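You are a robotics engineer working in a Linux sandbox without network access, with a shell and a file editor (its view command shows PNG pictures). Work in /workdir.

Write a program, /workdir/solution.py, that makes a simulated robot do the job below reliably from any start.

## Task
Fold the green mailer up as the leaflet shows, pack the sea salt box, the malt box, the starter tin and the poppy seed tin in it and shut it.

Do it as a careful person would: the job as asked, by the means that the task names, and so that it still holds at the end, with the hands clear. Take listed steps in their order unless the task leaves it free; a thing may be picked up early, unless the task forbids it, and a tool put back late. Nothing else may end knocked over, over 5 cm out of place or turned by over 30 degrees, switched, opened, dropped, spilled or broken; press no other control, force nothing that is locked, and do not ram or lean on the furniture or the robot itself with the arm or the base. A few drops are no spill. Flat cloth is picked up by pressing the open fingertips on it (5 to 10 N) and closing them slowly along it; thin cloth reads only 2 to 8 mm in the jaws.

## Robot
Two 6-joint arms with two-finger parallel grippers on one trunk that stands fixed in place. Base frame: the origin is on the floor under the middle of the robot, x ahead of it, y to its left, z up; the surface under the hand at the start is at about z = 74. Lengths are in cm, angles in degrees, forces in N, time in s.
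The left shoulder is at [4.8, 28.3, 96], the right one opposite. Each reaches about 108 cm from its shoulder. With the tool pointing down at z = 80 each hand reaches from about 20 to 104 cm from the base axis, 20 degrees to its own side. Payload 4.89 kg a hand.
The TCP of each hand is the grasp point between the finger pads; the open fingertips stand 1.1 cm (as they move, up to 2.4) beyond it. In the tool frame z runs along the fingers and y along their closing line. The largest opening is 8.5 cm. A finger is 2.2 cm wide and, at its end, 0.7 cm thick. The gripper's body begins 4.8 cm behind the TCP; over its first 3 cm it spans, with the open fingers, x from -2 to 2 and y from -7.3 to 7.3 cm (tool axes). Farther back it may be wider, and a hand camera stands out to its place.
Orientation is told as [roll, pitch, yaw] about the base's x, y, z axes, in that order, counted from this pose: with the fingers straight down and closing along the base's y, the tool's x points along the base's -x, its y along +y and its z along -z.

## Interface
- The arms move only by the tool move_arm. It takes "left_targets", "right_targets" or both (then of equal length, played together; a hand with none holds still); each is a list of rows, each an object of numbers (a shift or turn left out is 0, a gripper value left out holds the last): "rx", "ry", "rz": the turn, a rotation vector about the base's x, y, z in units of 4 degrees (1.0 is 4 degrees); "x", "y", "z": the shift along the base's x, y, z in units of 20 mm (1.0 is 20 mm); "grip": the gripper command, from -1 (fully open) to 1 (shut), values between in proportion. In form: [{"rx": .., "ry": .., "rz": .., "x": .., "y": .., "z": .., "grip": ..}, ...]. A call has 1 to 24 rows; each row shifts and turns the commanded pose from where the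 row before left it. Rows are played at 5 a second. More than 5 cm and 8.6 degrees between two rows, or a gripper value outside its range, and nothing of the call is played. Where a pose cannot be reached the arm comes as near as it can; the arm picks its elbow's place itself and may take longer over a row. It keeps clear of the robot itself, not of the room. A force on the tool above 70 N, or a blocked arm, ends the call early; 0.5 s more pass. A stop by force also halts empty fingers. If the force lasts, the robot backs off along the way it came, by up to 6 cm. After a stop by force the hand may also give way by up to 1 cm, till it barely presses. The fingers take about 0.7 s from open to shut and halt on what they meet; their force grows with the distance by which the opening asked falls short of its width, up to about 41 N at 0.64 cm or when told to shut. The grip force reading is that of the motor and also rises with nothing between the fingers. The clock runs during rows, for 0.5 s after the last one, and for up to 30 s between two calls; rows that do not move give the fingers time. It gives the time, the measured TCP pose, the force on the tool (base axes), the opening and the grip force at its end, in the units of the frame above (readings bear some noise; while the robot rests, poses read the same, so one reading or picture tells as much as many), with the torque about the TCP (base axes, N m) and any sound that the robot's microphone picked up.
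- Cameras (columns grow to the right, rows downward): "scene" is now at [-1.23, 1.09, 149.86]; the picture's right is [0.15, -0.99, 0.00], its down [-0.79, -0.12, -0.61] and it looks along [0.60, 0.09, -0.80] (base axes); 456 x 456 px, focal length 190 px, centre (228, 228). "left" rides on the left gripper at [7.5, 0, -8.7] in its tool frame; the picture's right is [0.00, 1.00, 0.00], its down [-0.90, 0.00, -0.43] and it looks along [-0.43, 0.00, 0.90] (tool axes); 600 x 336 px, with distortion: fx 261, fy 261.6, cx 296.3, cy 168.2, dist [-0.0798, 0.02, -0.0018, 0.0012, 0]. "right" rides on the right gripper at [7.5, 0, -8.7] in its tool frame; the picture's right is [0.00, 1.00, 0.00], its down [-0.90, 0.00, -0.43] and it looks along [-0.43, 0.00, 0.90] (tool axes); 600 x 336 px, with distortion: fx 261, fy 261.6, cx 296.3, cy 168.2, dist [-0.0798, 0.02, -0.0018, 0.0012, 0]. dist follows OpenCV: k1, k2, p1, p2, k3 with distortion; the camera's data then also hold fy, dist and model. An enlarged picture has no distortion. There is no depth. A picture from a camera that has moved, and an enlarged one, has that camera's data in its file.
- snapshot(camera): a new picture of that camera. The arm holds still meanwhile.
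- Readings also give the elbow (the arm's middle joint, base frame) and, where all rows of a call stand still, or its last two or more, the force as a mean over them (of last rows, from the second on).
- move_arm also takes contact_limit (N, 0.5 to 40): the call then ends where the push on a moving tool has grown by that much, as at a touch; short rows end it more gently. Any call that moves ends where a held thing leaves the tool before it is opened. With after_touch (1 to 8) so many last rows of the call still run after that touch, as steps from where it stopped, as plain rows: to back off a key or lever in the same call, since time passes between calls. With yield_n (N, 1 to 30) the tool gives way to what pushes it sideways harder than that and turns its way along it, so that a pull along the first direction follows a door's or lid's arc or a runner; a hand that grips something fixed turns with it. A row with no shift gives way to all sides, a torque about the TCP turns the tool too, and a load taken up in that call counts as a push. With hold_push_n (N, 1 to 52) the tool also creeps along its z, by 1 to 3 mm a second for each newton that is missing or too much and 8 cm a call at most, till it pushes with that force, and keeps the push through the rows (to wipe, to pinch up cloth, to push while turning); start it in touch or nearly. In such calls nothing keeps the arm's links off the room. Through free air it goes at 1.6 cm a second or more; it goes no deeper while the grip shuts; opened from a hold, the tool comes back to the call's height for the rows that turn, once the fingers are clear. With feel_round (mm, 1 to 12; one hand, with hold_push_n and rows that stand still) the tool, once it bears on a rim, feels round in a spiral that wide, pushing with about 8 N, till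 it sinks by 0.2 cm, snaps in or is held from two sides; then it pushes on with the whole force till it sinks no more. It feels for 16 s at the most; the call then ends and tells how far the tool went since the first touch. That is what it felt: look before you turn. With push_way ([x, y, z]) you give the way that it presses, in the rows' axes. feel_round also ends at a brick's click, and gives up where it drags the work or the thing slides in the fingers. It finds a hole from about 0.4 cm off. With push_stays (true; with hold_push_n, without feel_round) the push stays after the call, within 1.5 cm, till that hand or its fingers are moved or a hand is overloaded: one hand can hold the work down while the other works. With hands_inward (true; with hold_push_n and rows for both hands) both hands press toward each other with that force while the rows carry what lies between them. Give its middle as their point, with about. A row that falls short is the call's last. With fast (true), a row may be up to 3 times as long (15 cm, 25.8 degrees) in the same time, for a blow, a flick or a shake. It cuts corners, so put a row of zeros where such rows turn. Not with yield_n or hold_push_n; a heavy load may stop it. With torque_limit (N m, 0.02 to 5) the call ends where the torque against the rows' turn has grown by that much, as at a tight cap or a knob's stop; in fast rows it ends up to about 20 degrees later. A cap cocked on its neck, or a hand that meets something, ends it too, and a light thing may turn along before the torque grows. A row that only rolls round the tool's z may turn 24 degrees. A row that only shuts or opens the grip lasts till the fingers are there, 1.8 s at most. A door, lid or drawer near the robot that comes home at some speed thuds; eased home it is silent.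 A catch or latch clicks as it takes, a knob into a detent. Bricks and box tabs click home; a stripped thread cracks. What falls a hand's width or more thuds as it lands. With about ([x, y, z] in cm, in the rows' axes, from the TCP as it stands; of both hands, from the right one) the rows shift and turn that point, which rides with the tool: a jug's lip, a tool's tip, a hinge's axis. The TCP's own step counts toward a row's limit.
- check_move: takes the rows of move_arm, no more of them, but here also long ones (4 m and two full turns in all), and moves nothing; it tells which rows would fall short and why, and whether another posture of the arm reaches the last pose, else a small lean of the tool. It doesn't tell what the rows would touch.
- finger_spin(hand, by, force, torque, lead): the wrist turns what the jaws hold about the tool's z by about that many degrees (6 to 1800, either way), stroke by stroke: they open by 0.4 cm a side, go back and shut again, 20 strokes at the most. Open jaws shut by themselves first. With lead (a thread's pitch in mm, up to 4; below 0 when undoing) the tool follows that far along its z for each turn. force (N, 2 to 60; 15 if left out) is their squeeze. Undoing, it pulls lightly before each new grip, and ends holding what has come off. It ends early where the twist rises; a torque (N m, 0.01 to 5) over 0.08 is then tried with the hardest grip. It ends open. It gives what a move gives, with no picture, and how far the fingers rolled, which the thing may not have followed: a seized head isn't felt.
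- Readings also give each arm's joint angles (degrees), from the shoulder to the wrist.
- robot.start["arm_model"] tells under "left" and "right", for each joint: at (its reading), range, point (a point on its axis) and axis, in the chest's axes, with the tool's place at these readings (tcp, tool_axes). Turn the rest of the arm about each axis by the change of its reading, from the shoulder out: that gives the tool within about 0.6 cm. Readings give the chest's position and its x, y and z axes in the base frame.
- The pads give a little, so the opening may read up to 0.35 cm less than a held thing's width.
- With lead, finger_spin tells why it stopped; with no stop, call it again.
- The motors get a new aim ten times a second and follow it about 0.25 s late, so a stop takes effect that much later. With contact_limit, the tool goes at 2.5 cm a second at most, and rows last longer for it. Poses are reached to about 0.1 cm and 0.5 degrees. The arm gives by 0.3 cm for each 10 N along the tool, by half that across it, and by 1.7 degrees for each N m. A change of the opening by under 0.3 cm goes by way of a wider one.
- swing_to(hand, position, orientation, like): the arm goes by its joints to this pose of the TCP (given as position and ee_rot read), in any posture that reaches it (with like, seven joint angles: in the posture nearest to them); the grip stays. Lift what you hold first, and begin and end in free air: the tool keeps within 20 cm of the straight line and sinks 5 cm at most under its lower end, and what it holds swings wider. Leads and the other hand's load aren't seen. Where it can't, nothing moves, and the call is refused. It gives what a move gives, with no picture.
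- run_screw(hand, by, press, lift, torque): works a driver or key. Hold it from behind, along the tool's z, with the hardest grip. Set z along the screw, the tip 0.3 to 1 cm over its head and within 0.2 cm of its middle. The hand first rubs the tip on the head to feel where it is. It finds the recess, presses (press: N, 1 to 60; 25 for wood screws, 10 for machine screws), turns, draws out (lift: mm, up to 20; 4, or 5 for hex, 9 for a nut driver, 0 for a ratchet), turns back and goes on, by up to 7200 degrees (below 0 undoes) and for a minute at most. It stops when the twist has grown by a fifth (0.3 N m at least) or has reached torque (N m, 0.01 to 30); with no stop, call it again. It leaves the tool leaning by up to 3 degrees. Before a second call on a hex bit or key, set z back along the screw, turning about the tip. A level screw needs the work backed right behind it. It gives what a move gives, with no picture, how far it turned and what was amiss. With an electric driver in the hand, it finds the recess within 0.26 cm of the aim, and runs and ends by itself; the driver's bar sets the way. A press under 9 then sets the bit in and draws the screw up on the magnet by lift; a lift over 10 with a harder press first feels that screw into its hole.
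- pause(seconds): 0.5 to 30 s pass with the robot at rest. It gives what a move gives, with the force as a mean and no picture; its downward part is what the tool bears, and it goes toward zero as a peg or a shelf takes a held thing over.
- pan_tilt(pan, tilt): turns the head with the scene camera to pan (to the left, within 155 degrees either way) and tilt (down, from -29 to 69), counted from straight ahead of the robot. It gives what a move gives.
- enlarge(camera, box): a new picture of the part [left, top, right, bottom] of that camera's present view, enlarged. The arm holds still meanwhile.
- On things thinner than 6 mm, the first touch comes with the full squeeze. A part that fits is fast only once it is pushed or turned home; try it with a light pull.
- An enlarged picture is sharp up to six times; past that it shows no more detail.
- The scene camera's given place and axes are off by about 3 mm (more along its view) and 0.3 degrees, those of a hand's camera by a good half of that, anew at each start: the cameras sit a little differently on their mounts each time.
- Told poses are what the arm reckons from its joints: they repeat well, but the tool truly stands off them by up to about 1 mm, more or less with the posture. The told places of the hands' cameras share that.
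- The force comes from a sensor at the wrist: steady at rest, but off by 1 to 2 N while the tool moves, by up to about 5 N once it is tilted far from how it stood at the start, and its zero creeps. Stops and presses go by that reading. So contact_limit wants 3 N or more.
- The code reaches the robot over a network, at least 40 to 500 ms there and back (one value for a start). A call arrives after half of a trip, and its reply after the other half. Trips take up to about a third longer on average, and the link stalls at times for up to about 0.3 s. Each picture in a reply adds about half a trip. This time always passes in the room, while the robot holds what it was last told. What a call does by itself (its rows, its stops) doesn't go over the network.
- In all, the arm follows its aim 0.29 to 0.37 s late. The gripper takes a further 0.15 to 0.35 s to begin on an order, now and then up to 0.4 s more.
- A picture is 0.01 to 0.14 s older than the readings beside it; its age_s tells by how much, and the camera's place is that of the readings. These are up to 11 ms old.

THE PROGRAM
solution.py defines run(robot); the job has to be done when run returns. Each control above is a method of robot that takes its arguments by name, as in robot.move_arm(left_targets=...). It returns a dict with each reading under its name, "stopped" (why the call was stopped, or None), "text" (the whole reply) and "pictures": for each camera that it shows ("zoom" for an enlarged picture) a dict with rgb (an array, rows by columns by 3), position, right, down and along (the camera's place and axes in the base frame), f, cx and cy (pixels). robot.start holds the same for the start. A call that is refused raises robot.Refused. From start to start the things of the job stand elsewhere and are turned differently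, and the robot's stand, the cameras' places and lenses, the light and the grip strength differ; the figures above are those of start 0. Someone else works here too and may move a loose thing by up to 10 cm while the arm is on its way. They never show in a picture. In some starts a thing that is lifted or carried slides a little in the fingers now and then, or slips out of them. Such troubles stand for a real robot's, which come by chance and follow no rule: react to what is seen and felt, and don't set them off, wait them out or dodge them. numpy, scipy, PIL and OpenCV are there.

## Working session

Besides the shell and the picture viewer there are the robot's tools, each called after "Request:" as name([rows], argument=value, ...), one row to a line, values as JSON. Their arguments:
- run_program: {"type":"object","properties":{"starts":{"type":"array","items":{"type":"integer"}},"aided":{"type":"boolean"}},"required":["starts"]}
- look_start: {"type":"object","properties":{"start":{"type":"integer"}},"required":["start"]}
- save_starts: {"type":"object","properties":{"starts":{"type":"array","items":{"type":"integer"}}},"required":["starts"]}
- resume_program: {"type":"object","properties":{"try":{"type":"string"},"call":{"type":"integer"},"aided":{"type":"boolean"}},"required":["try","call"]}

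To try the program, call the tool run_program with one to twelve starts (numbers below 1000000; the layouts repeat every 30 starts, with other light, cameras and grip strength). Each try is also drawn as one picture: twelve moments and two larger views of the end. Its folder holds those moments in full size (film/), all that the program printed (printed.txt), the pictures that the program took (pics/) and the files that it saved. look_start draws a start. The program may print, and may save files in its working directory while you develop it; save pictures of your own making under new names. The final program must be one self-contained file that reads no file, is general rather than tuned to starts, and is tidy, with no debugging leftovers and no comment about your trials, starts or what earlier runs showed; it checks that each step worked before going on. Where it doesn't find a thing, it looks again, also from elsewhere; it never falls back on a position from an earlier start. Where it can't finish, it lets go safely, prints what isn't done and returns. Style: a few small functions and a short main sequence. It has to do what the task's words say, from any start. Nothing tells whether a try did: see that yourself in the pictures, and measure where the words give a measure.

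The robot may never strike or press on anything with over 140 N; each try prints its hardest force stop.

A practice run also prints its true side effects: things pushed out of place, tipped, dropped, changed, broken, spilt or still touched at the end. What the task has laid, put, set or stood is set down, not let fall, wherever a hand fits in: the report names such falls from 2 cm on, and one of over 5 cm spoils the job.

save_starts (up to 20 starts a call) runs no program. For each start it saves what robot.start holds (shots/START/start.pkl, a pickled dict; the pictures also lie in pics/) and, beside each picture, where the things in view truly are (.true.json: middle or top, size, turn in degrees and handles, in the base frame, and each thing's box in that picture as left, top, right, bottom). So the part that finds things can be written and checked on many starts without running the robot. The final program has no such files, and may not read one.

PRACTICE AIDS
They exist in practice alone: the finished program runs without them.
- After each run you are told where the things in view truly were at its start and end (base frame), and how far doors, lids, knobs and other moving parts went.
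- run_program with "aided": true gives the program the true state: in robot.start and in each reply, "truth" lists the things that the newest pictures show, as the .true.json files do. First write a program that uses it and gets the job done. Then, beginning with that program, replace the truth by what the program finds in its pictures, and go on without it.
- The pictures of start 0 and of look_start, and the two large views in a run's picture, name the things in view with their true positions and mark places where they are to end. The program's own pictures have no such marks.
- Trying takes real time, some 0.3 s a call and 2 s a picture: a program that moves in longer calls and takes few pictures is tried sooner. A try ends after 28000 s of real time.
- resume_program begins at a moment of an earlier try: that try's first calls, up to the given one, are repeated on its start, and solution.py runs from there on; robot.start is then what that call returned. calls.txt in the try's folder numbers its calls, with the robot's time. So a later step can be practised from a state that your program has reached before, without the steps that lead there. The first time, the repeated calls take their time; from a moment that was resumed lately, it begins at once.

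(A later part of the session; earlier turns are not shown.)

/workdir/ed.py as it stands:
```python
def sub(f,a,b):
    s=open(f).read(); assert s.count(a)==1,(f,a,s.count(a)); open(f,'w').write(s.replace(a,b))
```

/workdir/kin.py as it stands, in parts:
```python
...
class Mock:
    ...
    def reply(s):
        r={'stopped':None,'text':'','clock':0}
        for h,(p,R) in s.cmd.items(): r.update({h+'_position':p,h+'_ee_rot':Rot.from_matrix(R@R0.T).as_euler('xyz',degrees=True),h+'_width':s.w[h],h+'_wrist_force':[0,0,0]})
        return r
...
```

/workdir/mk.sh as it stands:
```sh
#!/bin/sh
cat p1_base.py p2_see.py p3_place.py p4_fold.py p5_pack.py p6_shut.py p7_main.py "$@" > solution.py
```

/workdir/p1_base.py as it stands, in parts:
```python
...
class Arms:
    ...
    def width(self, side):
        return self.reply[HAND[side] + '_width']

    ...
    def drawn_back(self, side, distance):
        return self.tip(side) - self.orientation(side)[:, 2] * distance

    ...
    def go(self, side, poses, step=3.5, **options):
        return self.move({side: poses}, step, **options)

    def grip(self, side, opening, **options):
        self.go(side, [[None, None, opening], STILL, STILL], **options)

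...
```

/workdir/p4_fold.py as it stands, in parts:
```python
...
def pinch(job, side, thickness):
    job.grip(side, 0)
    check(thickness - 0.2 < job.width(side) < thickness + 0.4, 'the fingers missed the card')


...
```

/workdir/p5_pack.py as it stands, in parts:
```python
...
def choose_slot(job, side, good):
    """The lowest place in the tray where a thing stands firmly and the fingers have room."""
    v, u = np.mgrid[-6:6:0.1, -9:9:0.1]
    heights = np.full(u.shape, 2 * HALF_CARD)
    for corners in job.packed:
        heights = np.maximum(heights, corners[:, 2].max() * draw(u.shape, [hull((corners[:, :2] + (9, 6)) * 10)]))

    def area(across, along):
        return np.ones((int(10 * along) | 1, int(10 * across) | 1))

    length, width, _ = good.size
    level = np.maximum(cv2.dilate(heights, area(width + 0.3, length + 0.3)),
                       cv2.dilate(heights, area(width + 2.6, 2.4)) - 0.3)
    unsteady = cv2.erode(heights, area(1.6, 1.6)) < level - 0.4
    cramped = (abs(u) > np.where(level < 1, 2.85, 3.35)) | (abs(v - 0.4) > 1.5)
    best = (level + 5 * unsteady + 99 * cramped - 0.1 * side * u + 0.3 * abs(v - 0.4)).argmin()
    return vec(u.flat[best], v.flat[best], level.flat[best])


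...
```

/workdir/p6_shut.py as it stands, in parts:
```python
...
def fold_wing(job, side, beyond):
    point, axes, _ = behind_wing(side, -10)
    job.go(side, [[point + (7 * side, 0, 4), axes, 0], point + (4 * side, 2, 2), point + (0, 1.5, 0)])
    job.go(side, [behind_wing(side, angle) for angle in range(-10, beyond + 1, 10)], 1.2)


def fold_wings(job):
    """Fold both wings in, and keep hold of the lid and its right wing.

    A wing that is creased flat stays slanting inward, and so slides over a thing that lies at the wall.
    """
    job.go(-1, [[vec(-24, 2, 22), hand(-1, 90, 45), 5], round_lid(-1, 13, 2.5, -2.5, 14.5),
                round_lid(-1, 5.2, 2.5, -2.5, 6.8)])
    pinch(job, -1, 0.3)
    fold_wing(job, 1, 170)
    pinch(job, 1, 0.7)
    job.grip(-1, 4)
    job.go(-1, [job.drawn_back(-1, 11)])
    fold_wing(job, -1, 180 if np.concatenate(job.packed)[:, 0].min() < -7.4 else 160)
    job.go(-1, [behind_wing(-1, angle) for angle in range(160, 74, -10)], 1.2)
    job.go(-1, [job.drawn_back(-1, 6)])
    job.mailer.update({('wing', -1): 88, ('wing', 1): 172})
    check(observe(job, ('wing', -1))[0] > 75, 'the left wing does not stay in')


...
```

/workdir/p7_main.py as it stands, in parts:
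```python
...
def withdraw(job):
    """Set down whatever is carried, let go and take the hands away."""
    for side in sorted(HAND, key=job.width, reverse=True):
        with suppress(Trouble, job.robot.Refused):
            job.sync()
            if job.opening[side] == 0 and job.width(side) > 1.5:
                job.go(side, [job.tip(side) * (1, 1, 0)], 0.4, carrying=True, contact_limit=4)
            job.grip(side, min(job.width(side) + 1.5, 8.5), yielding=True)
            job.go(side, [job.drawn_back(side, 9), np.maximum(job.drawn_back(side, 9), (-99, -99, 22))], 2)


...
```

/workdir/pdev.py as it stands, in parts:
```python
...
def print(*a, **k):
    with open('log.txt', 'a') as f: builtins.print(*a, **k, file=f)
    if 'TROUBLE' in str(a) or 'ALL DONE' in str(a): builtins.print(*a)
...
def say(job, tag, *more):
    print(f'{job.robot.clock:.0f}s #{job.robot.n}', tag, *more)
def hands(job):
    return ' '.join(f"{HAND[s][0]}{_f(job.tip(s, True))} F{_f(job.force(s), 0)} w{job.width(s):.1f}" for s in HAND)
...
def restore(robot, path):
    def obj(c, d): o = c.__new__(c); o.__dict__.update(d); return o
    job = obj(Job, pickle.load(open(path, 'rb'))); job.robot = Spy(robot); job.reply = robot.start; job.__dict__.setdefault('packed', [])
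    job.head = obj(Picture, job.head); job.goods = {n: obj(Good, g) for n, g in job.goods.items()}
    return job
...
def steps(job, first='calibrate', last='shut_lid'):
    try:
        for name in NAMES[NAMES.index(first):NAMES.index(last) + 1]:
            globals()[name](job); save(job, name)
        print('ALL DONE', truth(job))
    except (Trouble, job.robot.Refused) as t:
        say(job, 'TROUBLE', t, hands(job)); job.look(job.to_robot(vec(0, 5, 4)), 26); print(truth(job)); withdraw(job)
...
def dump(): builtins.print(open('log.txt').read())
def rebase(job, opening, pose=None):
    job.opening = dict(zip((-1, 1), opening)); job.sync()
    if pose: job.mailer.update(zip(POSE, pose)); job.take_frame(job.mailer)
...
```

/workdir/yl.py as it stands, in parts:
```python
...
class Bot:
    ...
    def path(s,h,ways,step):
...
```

```bash
cd /workdir && cat p4_fold.py; cat pdev.py; cat drop.py; cat main_std.py; cat main.py
```

```text
# ---------------------------------------------------------------- folding the tray

def hand(side, swing=0, out=0, ahead=0):
    """A hand's orientation: the camera swung toward its own side, the wrist leaning out and toward the lid."""
    return tool(side * swing - 90, side * out, ahead)


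def stand_by(job, sides=HAND):
    """Take the hands out to the sides of the mailer."""
    job.move({side: [[vec(27 * side, -8, 14), hand(side), 0]] for side in sides})


def observe(job, *folds):
    """Find the mailer's place anew, and the angles of the named folds."""
    picture = job.look(job.to_robot(vec(0, 5, 4)), 26)
    mailer = job.mailer
    for _ in range(2):
        mailer = fit_mailer(picture, mailer, POSE, span=12)[0]
        for fold in folds:
            least = -44 if 'ear' in fold[0] else 56 if fold == 'back' and 'front' in mailer else 0
            mailer[fold] = find_fold(picture, mailer, fold, range(least, 125, 4))
        mailer, found = fit_mailer(picture, mailer, {**POSE, **dict.fromkeys(folds, 8)}, span=6)
        if found > 130:
            job.mailer = mailer
            job.take_frame(mailer)
            return [mailer[fold] for fold in folds]
        picture = job.look(job.to_robot(vec(0, 5, 4)), 36)
        mailer = search_mailer(picture, job.mailer, np.arange(-45, 46, 3))
        check(mailer, 'the mailer is not found')
    raise Trouble('the mailer is not folded as it should be')


def behind_back_wall(side, angle, radius=19, u=5.8):
    axes = hand(side, blend(angle, (10, 90), (0, 90)), blend(angle, (20, 70, 120, 160), (60, 48, 15, 10)),
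                blend(angle, (20, 90, 120, 160), (-4, 12, 15, 5)))
    cos, sin = cos_sin(angle)
    return against((side * u, 5.4 + radius * cos, HALF_CARD + radius * sin), (0, sin, -cos), axes)


def raise_back_wall(job, side):
    """Tip the blank over the table's edge to get a finger under its flap; then hold the base and lift the flap."""
    spot, pressing = vec(-3 * side, -11.2, 0), hand(-side, out=10)
    x, y, _ = job.to_robot(spot)
    depth = 0.21 * (edge_x(job, y) - x) - 2 * HALF_CARD
    job.move({-side: [[spot + (0, 0, 6), pressing, 0], spot + (0, 0, 1)],
              side: [[vec(14 * side, 23.7, 8), behind_back_wall(side, 0)[1], 0], vec(11 * side, 23.7, 2.4)]})
    job.go(-side, [against(spot - (0, 0, depth), (0, 0, 1), pressing, gap=0)], 0.3)
    job.go(side, [vec(5.8 * side, 23.7, 2.4)], 2)
    job.go(-side, [spot + (0, 0, 1), spot + (0, 0, 5), [vec(-side, -0.5, 6), hand(-side, ahead=-38), 8],
                   vec(-side, -0.5, 2.6)], 2)
    job.hold_down(-side, 14)
    job.mailer['back'] = 10
    observe(job)
    job.go(side, [behind_back_wall(side, angle) for angle in (*range(15, 116, 5), *range(105, 44, -10))], 2)
    job.stop_holding(-side)
    job.move({side: [job.tip(side) + (16 * side, 0, 0)], -side: [job.tip(-side) + (0, -4, 4)]})
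    job.mailer['back'] = 62


def crease_back_wall(job, side, beyond):
    """Fold the back wall forward far enough that it springs back to upright."""
    def near_hinge(angle):
        return behind_back_wall(side, angle, 5.2, 0)

    start = int(job.mailer['back']) - 17
    point, axes, _ = behind_back_wall(side, start)
    job.move({-side: [[vec(-17.5 * side, 0, 6), hand(-side, 90, 30), 6.5], vec(-17.5 * side, 0, 1.9)],
              side: [[point + (16 * side, 0, 0), axes, 0], point]})
    job.hold_down(-side, 18)
    job.go(side, [behind_back_wall(side, angle, u=blend(angle, (100, 120), (5.8, 0)))
                  for angle in (*range(start, 121, 5), 125)] + [near_hinge(122), near_hinge(135)], 2)
    job.go(side, [near_hinge(angle) for angle in range(140, 171, 5)], 0.25, contact_limit=8)
    job.go(side, [job.tip(side) + (0, -0.5, -1.3)], 0.25, yielding=True)
    for _ in range(14):
        _, v, z = job.tip(side, measured=True) - (0, 5.3, HALF_CARD)
        if np.degrees(np.arctan2(z, v) + np.arcsin(0.46 / np.hypot(z, v))) > beyond:
            break
        job.go(side, [job.tip(side) + (0, -0.1, -0.28), STILL], 0.15, yielding=True)
    job.go(side, [*map(near_hinge, range(150, 119, -10)), behind_back_wall(side, 120, u=0),
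                  *(behind_back_wall(side, angle) for angle in (100, 85, 70))], 2)
    job.go(side, [job.tip(side) + (16 * side, 0, 0)])
    job.stop_holding(-side)
    job.mailer.update({'back': 95, ('back ear', -1): -37, ('back ear', 1): -37})


def fold_back_wall(job):
    side, beyond = 1 if job.mailer['y'] <= 0 else -1, 158
    for _ in range(6):
        if job.mailer.get('back', 0) < 35:
            raise_back_wall(job, side)
        else:
            crease_back_wall(job, side, beyond)
            beyond += 3
        stand_by(job)
        if observe(job, 'back')[0] > 86:
            return
        if job.mailer['back'] < 8:
            place_blank(job)
    raise Trouble('the back wall does not stay up')


def outside_front_wall(angle, radius=4.8):
    axes, (cos, sin) = hand(1, out=10, ahead=blend(angle, (60, 120), (-30, -15))), cos_sin(angle)
    return [vec(5, -5.4 - radius * cos - 0.15 * sin, HALF_CARD + radius * sin - 0.15 * cos) + 1.1 * axes[:, 0], axes, 0]


def pinch(job, side, thickness):
    job.grip(side, 0)
    check(thickness - 0.2 < job.width(side) < thickness + 0.4, 'the fingers missed the card')


def let_go(job, side):
    job.grip(side, 3, yielding=True)
    job.go(side, [job.drawn_back(side, 7)])


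def pinch_front_wall(job, side):
    """Draw the leaning front wall upright between the jaws, and hold the mailer by it."""
    job.go(side, [vec(16 * side, -8, 12), [vec(6.3 * side, -6.4, 11), hand(side, 90, 10), 6.5], vec(5 * side, -6.4, 3.6)])
    job.go(side, [[vec(5 * side, -5.4, 3.6), None, 1.5], [None, None, 0]], 0.4)
    pinch(job, side, 0.3)


def fold_front_wall(job):
    """Lift the overhanging front wall from below, crease it and draw the mailer on to the table by it."""
    job.move({-1: [[vec(-15, -3, 6), hand(-1, 0, 25, -16), 0], vec(-4, -2, 4), vec(-4, 0.8, 1.9)],
              1: [[vec(5, -15, 6), outside_front_wall(0)[1], 0], vec(5, -15, -2)]})
    job.hold_down(-1, 16)
    angles = *range(-10, 111, 10), 112, *range(105, 44, -10)
    job.go(1, [outside_front_wall(-20, 5), *map(outside_front_wall, angles)], 1.5)
    job.go(1, [job.tip(1) + (0, -2, 4), vec(9, -8, 12)])
    pinch_front_wall(job, 1)
    job.stop_holding(-1)
    job.go(-1, [job.tip(-1) - (0, 1, 0), job.drawn_back(-1, 9) - (3, 1, 0), vec(-22, -2, 12)])
    job.go(1, [job.tip(1) + (0, DRAW_IN, 0)], 1)
    job.mailer['x'], job.mailer['y'], _ = job.to_robot(vec(0, DRAW_IN, 0))
    job.mailer['front'] = 90
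    check(observe(job, 'front')[0] > 80, 'the front wall is not up')
    felt = np.clip(job.tip(1, measured=True)[1] + 5.45, -0.5, 0.5)  # the jaws place the wall better than the head does
    job.correction = job.correction[0], job.correction[1] + job.axes[:, 1] * felt
    observe(job)


def behind_ear(side, end, angle):
    if end > 0:
        axes = hand(side, 0, blend(angle, (130, 165), (50, 43)), blend(angle, (0, 60, 110, 165), (10, -10, -12, -28)))
    else:
        axes = hand(side, 0, 50, blend(angle, (0, 70, 130, 165), (-10, 0, 0, 8)))
    (cos, sin), radius = cos_sin(angle), 3.7 if end > 0 else 3.4
    return against((side * (9 + radius * cos), end * (5.4 - radius * sin), 2.1), (side * sin, end * cos, 0), axes)


def fold_ears(job, side):
    """Fold the ears of one side in so far that they spring back to square."""
    for end, ear, start in ((1, ('back ear', side), -40), (-1, ('front ear', side), -10)):
        for _ in range(3):
            point, axes, _ = behind_ear(side, end, start)
            job.go(side, [[point + (6 * side, 3 * end, 5), axes, 0], point + (2 * side, 2.5 * end, 0),
                          point + (0, 1.5 * end, 0)])
            job.go(side, [behind_ear(side, end, angle) for angle in (*range(start, 161, 10), 169)], 1.5)
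            job.go(side, [STILL, *(behind_ear(side, end, angle) for angle in range(155, 64, -15))], 1.5)
            job.go(side, [job.tip(side) + (9 * side, 0, 4)])
            job.mailer[ear] = 85
            if observe(job, 'back', ear)[1] > 65:
                break
        else:
            raise Trouble(f'the {HAND[side]} {ear[0]} does not stay in')


def under_side_wall(side, angle):
    axes, (cos, sin) = hand(side, 0, blend(angle, (0, 90), (45, 40)), blend(angle, (30, 90), (0, -10))), cos_sin(angle)
    return against((side * (9.33 + 11.2 * cos), 0, HALF_CARD + 11.2 * sin), (side * sin, 0, -cos), axes)


def straighten_back_wall(job, side):
    """Push the lid forward if it leans back, as the ear then stands too high for the side wall to go over."""
    if observe(job, 'back')[0] > 88:
        return
    beside, behind = vec(22 * side, 10.5, 11.5), vec(11.5 * side, 10.5, 11.5)
    job.go(side, [[vec(22 * side, 0, 9), hand(side, 0, 45), 0], beside, behind])
    job.go(side, [vec(11.5 * side, 5.2, 11.5), STILL], 1)
    job.go(side, [behind, beside, vec(22 * side, 0, 9)])
    job.mailer['back'] = 90


def raise_side_wall(job, side):
    """Tip the mailer with the other hand, so that a finger gets under the side wall, and stand that up."""
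    point, axes = job.tip(-side), job.orientation(-side)
    tipping, edge = turn(y=-7 * side), vec((-9.5 if job.mailer.get(('outer', -side)) else -22) * side, 0, 0)
    job.move({-side: [[edge + tipping @ (point - edge), tipping @ axes]],
              side: [[vec(25.5 * side, 0, 6), hand(side, 0, 45), 0]]}, 1.5)
    job.go(side, [vec(24.5 * side, 0, 1), vec(20.5 * side, 0, 1)], 1.5)
    job.go(-side, [[point, axes]], 0.7)
    job.mailer['outer', side] = 90
    for start in (10, 30, 30, 30):
        job.go(side, [under_side_wall(side, angle) for angle in (*range(start, 91, 10), 95)], 1)
        back, outer = observe(job, 'back', ('outer', side))
        check(outer > 75, f'the {HAND[side]} wall did not come up')
        if back > 85:
            return
        straighten_back_wall(job, side)


def astride(side, inner, outer):
    """The pose with one fingertip at each of two points (u, z) across a side wall."""
    (u, z), (across, drop) = np.add(inner, outer) / 2, np.subtract(outer, inner) * (1, -1)
    axes = turn(x=10) @ hand(side, 0, np.degrees(np.arctan2(drop, across)))
    return [vec(side * u, 0, z), axes, np.hypot(across, drop) - 0.7]


ROLL = (((7.3, 11.15), (11.3, 7.8)), ((5.3, 9.55), (10, 5.5)), ((4.3, 7.05), (9.85, 4.2)), ((4.3, 4), (9.85, 2.6)),
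        ((5.5, 1.8), (9.85, 1.5)), ((6.6, 0.9), (9.85, 0.9)), ((7.5, 0.85), (9.85, 0.85)), ((8.15, 0.85), (9.85, 0.85)))
ROLL_AGAIN = (((10, 12), (16, 7)), ((9, 10), (14.5, 4)), ((6, 9.5), (11, 5)), *ROLL[1:])


def roll_side_wall(job, side, stages):
    """Roll the inner wall down over the ears between the jaws, and squeeze it home."""
    job.go(side, [pose for tips in stages for pose in (astride(side, *tips), STILL)], 0.6, yielding=True)
    job.go(side, [[None, None, 0], *[STILL] * 4], yielding=True)
    let_go(job, side)


def sprung_open(job, side):
    """Whether the side wall is seen to slant outward."""
    job.go(side, [job.tip(side) + (0, 0, 2), [vec(22 * side, 0, 11), hand(side, 0, 45), 0]])
    u, v = np.meshgrid(np.arange(11.5, 13, 0.2), np.arange(-4, 1, 0.5))
    return shows_card(job.look(job.origin, 20), job.to_robot(np.stack([side * u, v, u - 9], -1))).mean() > 0.5


def press_wall_top(job, side, v):
    job.go(side, [[vec(8.9 * side, v, 10), hand(side, ahead=-10), 0], vec(8.9 * side, v, 7.3)])
    job.go(side, [vec(8.9 * side, v, 5.5)], 0.2, contact_limit=12)
    job.go(side, [vec(8.9 * side, v, 9)])


def lock_side_wall(job, side):
    """Raise a side wall, roll it in and press on it till both tabs have clicked."""
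    straighten_back_wall(job, side)
    raise_side_wall(job, side)
    job.clicks = 0
    roll_side_wall(job, side, ROLL)
    for v in (-0.5, 0.5, -1.5, 1.5) * 2:
        if sprung_open(job, side):
            job.mailer['outer', side] = 48
            straighten_back_wall(job, side)
            job.clicks = 0
            roll_side_wall(job, side, ROLL_AGAIN)
            continue
        press_wall_top(job, side, v)
        if job.clicks >= 2:
            job.mailer.update({('outer', side): 90, ('top', side): 81, ('inner', side): 98})
            return
    raise Trouble(f'the tabs of the {HAND[side]} wall did not lock')


def hand_over(job, side):
    """Pass the front wall to the hand of this side."""
    pinch_front_wall(job, side)
    let_go(job, -side)
    job.go(-side, [vec(-20 * side, -6, 12)])
    observe(job)


def fold_side_walls(job):
    fold_ears(job, -1)
    hand_over(job, -1)
    fold_ears(job, 1)
    lock_side_wall(job, 1)
    hand_over(job, 1)
    lock_side_wall(job, -1)
    let_go(job, 1)
    stand_by(job)
    check(min(observe(job, 'back', 'front', ('outer', -1), ('outer', 1))) > 75, 'the walls do not stand')

# ================================================================ development only
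import functools, pickle, builtins
def print(*a, **k):
    with open('log.txt', 'a') as f: builtins.print(*a, **k, file=f)
    if 'TROUBLE' in str(a) or 'ALL DONE' in str(a): builtins.print(*a)
def _f(a, n=1): return '[' + ' '.join(f'{x:.{n}f}' for x in np.ravel(a)) + ']'
TRUTH = {}
_ab = lambda n: 'LID' if n == 'lid' else ''.join(w[0] for w in n.split()).upper()
class Spy:
    def __init__(s, r): s.r = r; s.start = r.start; s.Refused = r.Refused; s.n = 0; s.clock = 0
    def __getattr__(s, k):
        def call(**kw):
            out = getattr(s.r, k)(**kw); s.n += 1; s.clock = out.get('clock', s.clock)
            for t in out.get('truth') or []: TRUTH[t['name'].replace('green mailer ', '')] = t
            if k == 'move_arm' and ('short' in out['text'] or 'reach' in out['text']): print('   text:', [l[:260] for l in out['text'].split('\n') if 'short' in l or 'reach' in l])
            st = out.get('stopped')
            if st and 'as much as was asked' not in st: print('   stop:', st.replace('; the commanded pose is now the measured one', '')[:150])
            return out
        return call
def say(job, tag, *more):
    print(f'{job.robot.clock:.0f}s #{job.robot.n}', tag, *more)
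def hands(job):
    return ' '.join(f"{HAND[s][0]}{_f(job.tip(s, True))} F{_f(job.force(s), 0)} w{job.width(s):.1f}" for s in HAND)
def truth(job):
    m = TRUTH.get('green mailer')
    if not m or not job.mailer: return ''
    e = (vec(job.mailer['x'], job.mailer['y'], 0) - m['centre']) @ job.axes
    return f"err {_f(e[:2], 2)} {wrap(job.mailer['yaw'] - m['yaw']):.1f} | " + ' '.join(f"{_ab(n)}={t['now']:.0f}" for n, t in sorted(TRUTH.items()) if 'now' in t and abs(t['now']) > 1.5 and 'stamp' not in n)
def pose_of(m): return _f([m['x'], m['y'], m['yaw']])
def after(name, text):
    f = globals().get(name)
    if f is None: return
    def g(job, *a, **k):
        r = f(job, *a, **k); t = text(job, r, *a)
        if t is not None: say(job, name, t)
        return r
    globals()[name] = g
def good_err(job, n):
    g = job.goods[n]; t = TRUTH.get(n)
    return f"{n[:4]}{_f(g.centre[:2], 0)}m{g.misfit:.2f}" + (f" e{_f((g.centre - t['centre'])[:2])}" if t else '') + ('!' if g.size[2] > 2 else '')
after('calibrate', lambda j, r: f"edge {_f(j.edge, 2)} corr {_f(j.correction[0] @ (75, 0, 0) + j.correction[1] - (75, 0, 0), 2)}")
after('choose_goal', lambda j, r: pose_of(r) + ' from ' + pose_of(j.mailer) + ' ' + truth(j) + ' '.join(good_err(j, n) for n in j.goods))
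after('slide_blank', lambda j, r, c, p: f"{_f(np.array(c)[:, :2], 0)} from {pose_of(j.mailer)} to {pose_of(p[-1])} {hands(j)} {j.reply['stopped'] and 'STOPPED'}")
after('pick_up', lambda j, r, s, n: f"{r and _f(r)} w{j.width(s):.2f} {good_err(j, n)}")
after('put_down', lambda j, r, s, p, w: f"{r} {_f(p)}")
after('place_blank', lambda j, r: pose_of(j.mailer) + ' ' + truth(j))
def _nm(k): return k if isinstance(k, str) else 'LR'[k[1] > 0] + _ab(k[0])
def _true(keys):
    full = lambda k: {'back': 'back wall', 'front': 'front wall', 'flap': 'tuck flap'}.get(k, k) if isinstance(k, str) else HAND[k[1]] + ' ' + {'outer': 'outer wall', 'wing': 'lid wing'}.get(k[0], k[0])
    return [TRUTH.get(full(k), {}).get('now', np.nan) for k in keys]
def _err(job):
    m = TRUTH.get('green mailer')
    if not m: return pose_of(job.mailer)
    e = (vec(job.mailer['x'], job.mailer['y'], 0) - m['centre']) @ job.axes
    return f"{pose_of(job.mailer)} e{_f(e[:2])}{wrap(job.mailer['yaw'] - m['yaw']):.0f}"
after('observe', lambda j, r, *k: _err(j) + ''.join(f' {_nm(a)}={b:.0f}/{c:.0f}' for a, b, c in zip(k, r, _true(k))))
after('press_wall_top', lambda j, r, s, v: f'clicks {j.clicks}')
after('sprung_open', lambda j, r, *a: f'{r} ' + truth(j))
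after('hand_over', lambda j, r, s: save(j, f'hand{s}'))
after('choose_slot', lambda j, r, *a: _f(r))
after('find_in_tray', lambda j, r, s, n: r and f"{_f(j.to_mailer(r.centre))} m{r.misfit:.2f} " + (f"e{_f(r.centre - TRUTH[n]['centre'])}" if n in TRUTH else ''))
after('lid_gap', lambda j, r: f'{r:.2f} ' + truth(j))
def save(job, tag):
    d = {k: v for k, v in job.__dict__.items() if k not in ('robot', 'reply')}
    d['head'] = job.head.__dict__; d['goods'] = {n: g.__dict__ for n, g in job.goods.items()}
    pickle.dump(d, open(f'job_{tag}.pkl', 'wb')); say(job, 'SAVED', tag)
def restore(robot, path):
    def obj(c, d): o = c.__new__(c); o.__dict__.update(d); return o
    job = obj(Job, pickle.load(open(path, 'rb'))); job.robot = Spy(robot); job.reply = robot.start; job.__dict__.setdefault('packed', [])
    job.head = obj(Picture, job.head); job.goods = {n: obj(Good, g) for n, g in job.goods.items()}
    return job
NAMES = [f.__name__ for f in STEPS.values()]
def steps(job, first='calibrate', last='shut_lid'):
    try:
        for name in NAMES[NAMES.index(first):NAMES.index(last) + 1]:
            globals()[name](job); save(job, name)
        print('ALL DONE', truth(job))
    except (Trouble, job.robot.Refused) as t:
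        say(job, 'TROUBLE', t, hands(job)); job.look(job.to_robot(vec(0, 5, 4)), 26); print(truth(job)); withdraw(job)
def peek(job, tag, *only):
    old = dict(TRUTH); job.look(job.to_robot(vec(0, 2, 6)), 24); m = TRUTH['green mailer']
    o = ' '.join(f"{_ab(n)}={t['now']:.1f}" + '?' * (t is old.get(n)) for n, t in sorted(TRUTH.items()) if 'now' in t and (_ab(n) in only or not only and abs(t['now']) > 1.5))
    _, v, z = (vec(*TRUTH.get('lid', m)['centre']) - m['centre']) @ turn(z=m['yaw'])
    say(job, tag, _f(job.to_mailer(vec(*m['centre']))), f"{wrap(m['yaw'] - job.mailer['yaw']):.0f} bw{np.degrees(np.arctan2(z, v - 5.4)):.1f}", o, hands(job), job.clicks or '')
def dump(): builtins.print(open('log.txt').read())
def rebase(job, opening, pose=None):
    job.opening = dict(zip((-1, 1), opening)); job.sync()
    if pose: job.mailer.update(zip(POSE, pose)); job.take_frame(job.mailer)
after('draw_from_walls', lambda j, r, *a: f"{_f(j.to_mailer(r.centre))} {_f(r.size)}")
_carry = carry_in
def carry_in(job, side, grasp, slot):
    u = DROPS.pop(0) if DROPS else None
    if u is None: return _carry(job, side, grasp, slot)
    _, lean, width = grasp
    travel(job, side, [vec(17 * side, -1, CARRY_HEIGHT), leaning(-90, lean), 0], carrying=True)
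    job.go(side, [vec(17 * side, -1, 8), vec(u * side, -0.6, 8), STILL, [None, None, width + 1], STILL, STILL, STILL, [None, None, 0]], 2.5, yielding=True)
    say(job, 'DROPPED at', u)
    return True
def run(robot):
    steps(Job(Spy(robot)))
DROPS = [6.3, None, None, None]
def run(robot):
    job = restore(robot, '/workdir/runs/081_start25/job_fold_side_walls.pkl')
    steps(job, 'pack_goods', 'shut_lid'); dump()
```

```bash
cd /workdir && ls runs | tail -12; cat runs/087_start25/log.txt | cut -c1-220; tail -15 runs/087_start25/calls.txt | cut -c1-250
```

```text
081_start25
081_start26
081_start27
081_start28
081_start29
081_start3
082_start20
083_start25
084_start25
085_start25
086_start25
087_start25
344s #2 observe [72.5 -0.6 -88.6] e[0.0 0.1]0
362s #15 pick_up [-3.4 8.0 3.8] w3.81 sea [88 25]m0.12 e[0.0 0.1]
362s #15 choose_slot [-2.8 0.4 0.3]
371s #17 DROPPED at 6.3
375s #21 find_in_tray [-6.4 -0.6 1.2] m0.22 e[0.2 0.0 0.0]
382s #24 observe [72.5 -0.6 -88.7] e[0.0 0.1]0
399s #37 pick_up [-7.3 8.0 3.8] w3.81 malt[95 -38]m0.06 e[0.0 -0.1]
399s #37 choose_slot [2.8 0.4 0.3]
414s #43 put_down True [2.8 0.4 0.9]
418s #47 find_in_tray [2.9 0.4 1.2] m0.14 e[-0.0 -0.0 0.0]
426s #50 observe [72.5 -0.7 -88.6] e[0.0 0.1]0
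439s #62 pick_up [-96.4 8.0 4.9] w4.88 star[71 30]m0.10 e[0.2 0.0]
439s #62 choose_slot [1.8 0.4 2.2]
451s #67 put_down True [1.8 0.4 2.8]
455s #71 find_in_tray [2.1 0.3 3.2] m0.10 e[0.1 -0.2 0.1]
462s #74 observe [72.5 -0.7 -88.6] e[0.1 0.1]0
474s #88 pick_up None w7.08 popp[68 -36]m0.09 e[-8.0 -4.5]
479s #91 observe [72.5 -0.7 -88.5] e[0.0 0.1]0
493s #103 pick_up [-91.5 8.0 4.9] w4.88 popp[76 -32]m0.11 e[0.3 0.0]
493s #103 choose_slot [3.3 0.4 4.1]
504s #108 put_down True [3.3 0.4 4.7]
507s #112 find_in_tray [3.6 1.4 3.2] m0.24 e[1.2 -0.3 -1.8]
512s #113 SAVED pack_goods
546s #125 observe [73.0 -0.5 -89.6] e[0.0 0.0]0 LW=89/90
546s #125 SAVED fold_wings
569s #133 TROUBLE a hand did not get to its place l[-1.0 -2.2 8.4] F[-4 5 33] w0.0 r[12.3 -5.4 11.2] F[1 -1 1] w1.6
err [0.01 -0.88] 3.4 | BW=91 FW=83 LBE=90 LFE=90 LIW=98 LLW=90 LOW=90 LWT=81 LID=77 RFE=90 RIW=98 RLW=169 ROW=90 RWT=81 TF=97
   stop: stopped in row 4 (left hand): the held thing left the tool
286 545.5 s move_arm
287 545.7 s enlarge
288 548.9 s move_arm
289 553.7 s move_arm
290 557.4 s move_arm
291 559.2 s move_arm
292 562.8 s move_arm
293 564.6 s move_arm
294 566.6 s move_arm
295 569.2 s move_arm
296 569.3 s enlarge
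297 571.2 s move_arm
298 574.9 s move_arm
299 582.5 s move_arm
300 583.8 s move_arm
```

```bash
cd /workdir && ls start0/pics
```

```text
000_left.json
000_left.png
000_right.json
000_right.png
000_scene.json
000_scene.png
```

```bash
cd /workdir && ls runs/087_start25 runs/087_start25/film; ls runs/087*; cat runs/087_start25/printed.txt | tail -5 | cut -c1-300
```

```text
runs/087_start25:
calls.txt
film
film.png
job_fold_wings.pkl
job_pack_goods.pkl
log.txt
pics
printed.txt
solution.py

runs/087_start25/film:
00_342s.png
01_362s.png
02_382s.png
03_405s.png
04_426s.png
05_449s.png
06_449s.png
07_474s.png
08_501s.png
09_529s.png
10_557s.png
11_584s.png
calls.txt
film
film.png
job_fold_wings.pkl
job_pack_goods.pkl
log.txt
pics
printed.txt
solution.py
546s #125 SAVED fold_wings
569s #133 TROUBLE a hand did not get to its place l[-1.0 -2.2 8.4] F[-4 5 33] w0.0 r[12.3 -5.4 11.2] F[1 -1 1] w1.6
err [0.01 -0.88] 3.4 | BW=91 FW=83 LBE=90 LFE=90 LIW=98 LLW=90 LOW=90 LWT=81 LID=77 RFE=90 RIW=98 RLW=169 ROW=90 RWT=81 TF=97
   stop: stopped in row 4 (left hand): the held thing left the tool
```

View /workdir/runs/087_start25/film/11_584s.png

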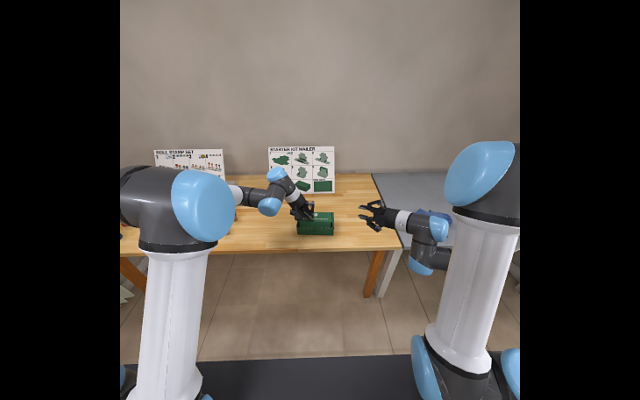

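```bash
cd /workdir && cat > main.py <<'EOF'
def run(robot):
    job = restore(robot, '/workdir/runs/087_start25/job_fold_wings.pkl')
    rebase(job, (0, 1.6))
    mv = job.move
    def move(poses, *a, **k):
        try:
            r = mv(poses, *a, **k)
        except Exception as e:
            print('EXC', repr(e)); raise
        say(job, list(poses), k, r, hands(job), job.reply['text'][:150].replace('\n', ' | ')); return r
    job.move = move
    withdraw(job); dump()
EOF
./mk.sh pdev.py main.py
```

```text
(no output)
```

Request:
resume_program(try="087_start25", call=296, aided=true)

```text
start 25: the program ran to its end; ended at 584 s after 5 calls; force stops 0; side effects: kit box lid is still touched; picture: runs/088_start25/film.png
truly, at the start (base frame, cm): green mailer middle [72.3, -3.4, 74.1], turned -113.0 degrees; sea salt box middle [88.1, 25.3, 74.9], turned 89.0 degrees; green mailer inside top [72.7, -3.6, 74.3], turned -113.0 degrees; malt box middle [94.7, -37.6, 74.9], turned 83.0 degrees; starter tin middle [71.2, 29.8, 74.9], turned -55.0 degrees; poppy seed tin middle [67.6, -36.4, 74.9], turned -37.0 degrees; green mailer right inner wall middle [64.9, -21.1, 74.1], turned to 0.0 degrees (shut 90.0, open 0.0); green mailer right wall top middle [66.2, -18.0, 74.1], turned to 0.0 degrees (shut 90.0, open 0.0); green mailer right outer wall middle [67.5, -14.9, 74.1], turned to -0.0 degrees (shut 90.0, open 0.0); green mailer right front ear middle [60.3, -10.7, 74.1], turned to -0.0 degrees (shut 90.0, open 0.0); green mailer right back ear middle [75.6, -17.1, 74.1], turned to 0.0 degrees (shut 90.0, open 0.0); green mailer left front ear middle [69.0, 10.3, 74.1], turned to -0.0 degrees (shut 90.0, open 0.0); green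 mailer front wall middle [64.5, -0.2, 74.1], turned to 0.0 degrees (shut 90.0, open 0.0); green mailer right lid wing middle [83.8, -19.5, 74.1], turned to 0.0 degrees (shut 90.0, open 0.0); blue handle middle [70.9, 46.0, 77.0], turned 0.0 degrees; green mailer back wall middle [80.1, -6.7, 74.1], turned to -0.0 degrees (shut 90.0, open 0.0)
truly, at the end (base frame, cm): green mailer middle [74.2, -0.6, 74.2], turned -93.0 degrees; sea salt box middle [73.3, 5.8, 75.2], turned -6.0 degrees; green mailer inside top [74.6, -0.6, 74.3], turned -93.0 degrees; malt box middle [74.4, -3.4, 75.2], turned -3.0 degrees; starter tin middle [74.2, -2.4, 77.2], turned -52.0 degrees; poppy seed tin middle [74.4, -4.0, 79.1], turned -45.0 degrees; green mailer tuck flap middle [69.1, -0.3, 80.4], turned to 97.8 degrees (shut 90.0, open 0.0); green mailer lid middle [74.5, -0.6, 81.7], turned to 73.0 degrees (shut 90.0, open 0.0); green mailer left lid wing middle [74.3, 7.6, 79.5], turned to 89.9 degrees (shut 90.0, open 0.0); green mailer left wall top middle [74.8, 8.4, 80.3], turned to 81.3 degrees (shut 90.0, open 0.0); green mailer front wall middle [68.5, -0.3, 77.1], turned to 82.8 degrees (shut 90.0, open 0.0); green mailer left front ear middle [71.4, 8.6, 77.3], turned to 89.8 degrees (shut 90.0, open 0.0); green mailer left inner wall middle [74.7, 8.0, 77.4], turned to 98.0 degrees (shut 90.0, open 0.0); green mailer left outer wall middle [74.8, 8.7, 77.2], turned to 89.6 degrees (shut 90.0, open 0.0); green mailer right lid wing middle [73.9, -6.6, 81.1], turned to 165.0 degrees (shut 90.0, open 0.0); green mailer back wall middle [79.6, -0.9, 77.2], turned to 91.2 degrees (shut 90.0, open 0.0)
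truly, parts that move: green mailer right inner wall turns from 90 (shut) to 0 (open) degrees: 0 at the start, 0 to 98.5 on the way, 98.4 at the end; green mailer right wall top turns from 90 (shut) to 0 (open) degrees: 0 at the start, 0 to 80.9 on the way, 80.9 at the end; green mailer right outer wall turns from 90 (shut) to 0 (open) degrees: -0 at the start, -0 to 89.6 on the way, 89.6 at the end; green mailer right front ear turns from 90 (shut) to 0 (open) degrees: -0 at the start, -0 to -0 on the way, -0 at the end; green mailer right back ear turns from 90 (shut) to 0 (open) degrees: 0 at the start, 0 to 89.5 on the way, 89.5 at the end; green mailer left front ear turns from 90 (shut) to 0 (open) degrees: -0 at the start, -0 to 89.8 on the way, 89.8 at the end; green mailer front wall turns from 90 (shut) to 0 (open) degrees: 0 at the start, 0 to 89.1 on the way, 82.8 at the end; green mailer right lid wing turns from 90 (shut) to 0 (open) degrees: 0 at the start, 0 to 172 on the way, 165 at the end
571s #1 [1] {'yielding': True} None l[-1.0 -2.2 8.4] F[-4 6 31] w0.0 r[12.4 -5.3 11.2] F[1 -0 1] w3.1 clock: 571.2 | left_position: [70.58, 1.53, 84.56] | left_ee_rot: [-25.8, -5.6, 1.6] | left_wrist_force: [5.7, 4.1, 31.1] | left_mean force: [5.89, 4.08, 31.5
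575s #2 [1] {} None l[-1.0 -2.2 8.4] F[-4 5 32] w0.0 r[18.5 -11.3 21.9] F[1 -0 1] w3.1 clock: 575.0 | left_position: [70.57, 1.52, 84.56] | left_ee_rot: [-25.8, -5.6, 1.6] | left_wrist_force: [5.2, 4.1, 31.7] | left_moment: [-0.39, 0.3, -0.04] | l
582s #3 [-1] {'yielding': True} None l[-1.1 -2.3 8.0] F[-5 5 23] w1.9 r[18.5 -11.3 22.0] F[1 -1 1] w3.1 clock: 582.5 | left_position: [70.51, 1.63, 84.16] | left_ee_rot: [-25.9, -5.5, 1.7] | left_wrist_force: [4.9, 4.7, 22.7] | left_mean force: [4.8, 4.4, 22.94]
   stop: stopped in row 4 (left hand): the held thing left the tool
EXC Refused('row 1 steps farther than a row can; nothing moved')
```

```bash
cd /workdir
python3 - <<'EOF'
from ed import sub
sub('p1_base.py', """                    done += max(0, int(re.search(r'row (\\d+)', stopped).group(1)) - 1)
                    self.opening.update({side: path[done][2] + 1e-3 for side, path in paths.items()})
                    continue
""", """                    done += max(0, int(re.search(r'row (\\d+)', stopped).group(1)) - 1)
                    self.opening.update({side: path[done][2] + 1e-3 for side, path in paths.items()})
                    paths, done = self.paths({side: map(list, path[done:]) for side, path in paths.items()}, step), 0
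                    continue
""")
sub('p5_pack.py', "level + 5 * unsteady + 99 * cramped - 0.1 * side * u + 0.3 * abs(v - 0.4)", "level + 1.5 * unsteady + 99 * cramped - 0.1 * abs(u) - 0.01 * side * u + 0.3 * abs(v - 0.4)")
sub('p6_shut.py', """    fold_wing(job, -1, 180 if np.concatenate(job.packed)[:, 0].min() < -7.4 else 160)
""", """    fold_wing(job, -1, 160)
    if np.concatenate(job.packed)[:, 0].min() < -7.4:
        pinch(job, -1, 0.7)
""")
sub('p7_main.py', """            job.grip(side, min(job.width(side) + 1.5, 8.5), yielding=True)
            job.go(side, [job.drawn_back(side, 9), np.maximum(job.drawn_back(side, 9), (-99, -99, 22))], 2)
""", """            if job.width(side) > 0.15:
                job.grip(side, min(job.width(side) + 1.5, 8.5), yielding=True)
            away = job.drawn_back(side, 9)
            job.go(side, [away, np.maximum(away, (-99, -99, 22))], 2, yielding=True)
""")
EOF
cat > main.py <<'EOF'
DROPS = [6.3, None, None, None]
def run(robot):
    job = restore(robot, '/workdir/runs/081_start25/job_fold_side_walls.pkl')
    steps(job, 'pack_goods', 'shut_lid'); dump()
EOF
./mk.sh pdev.py drop.py main.py; python3 -c "import solution"
```

```text
(no output)
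```

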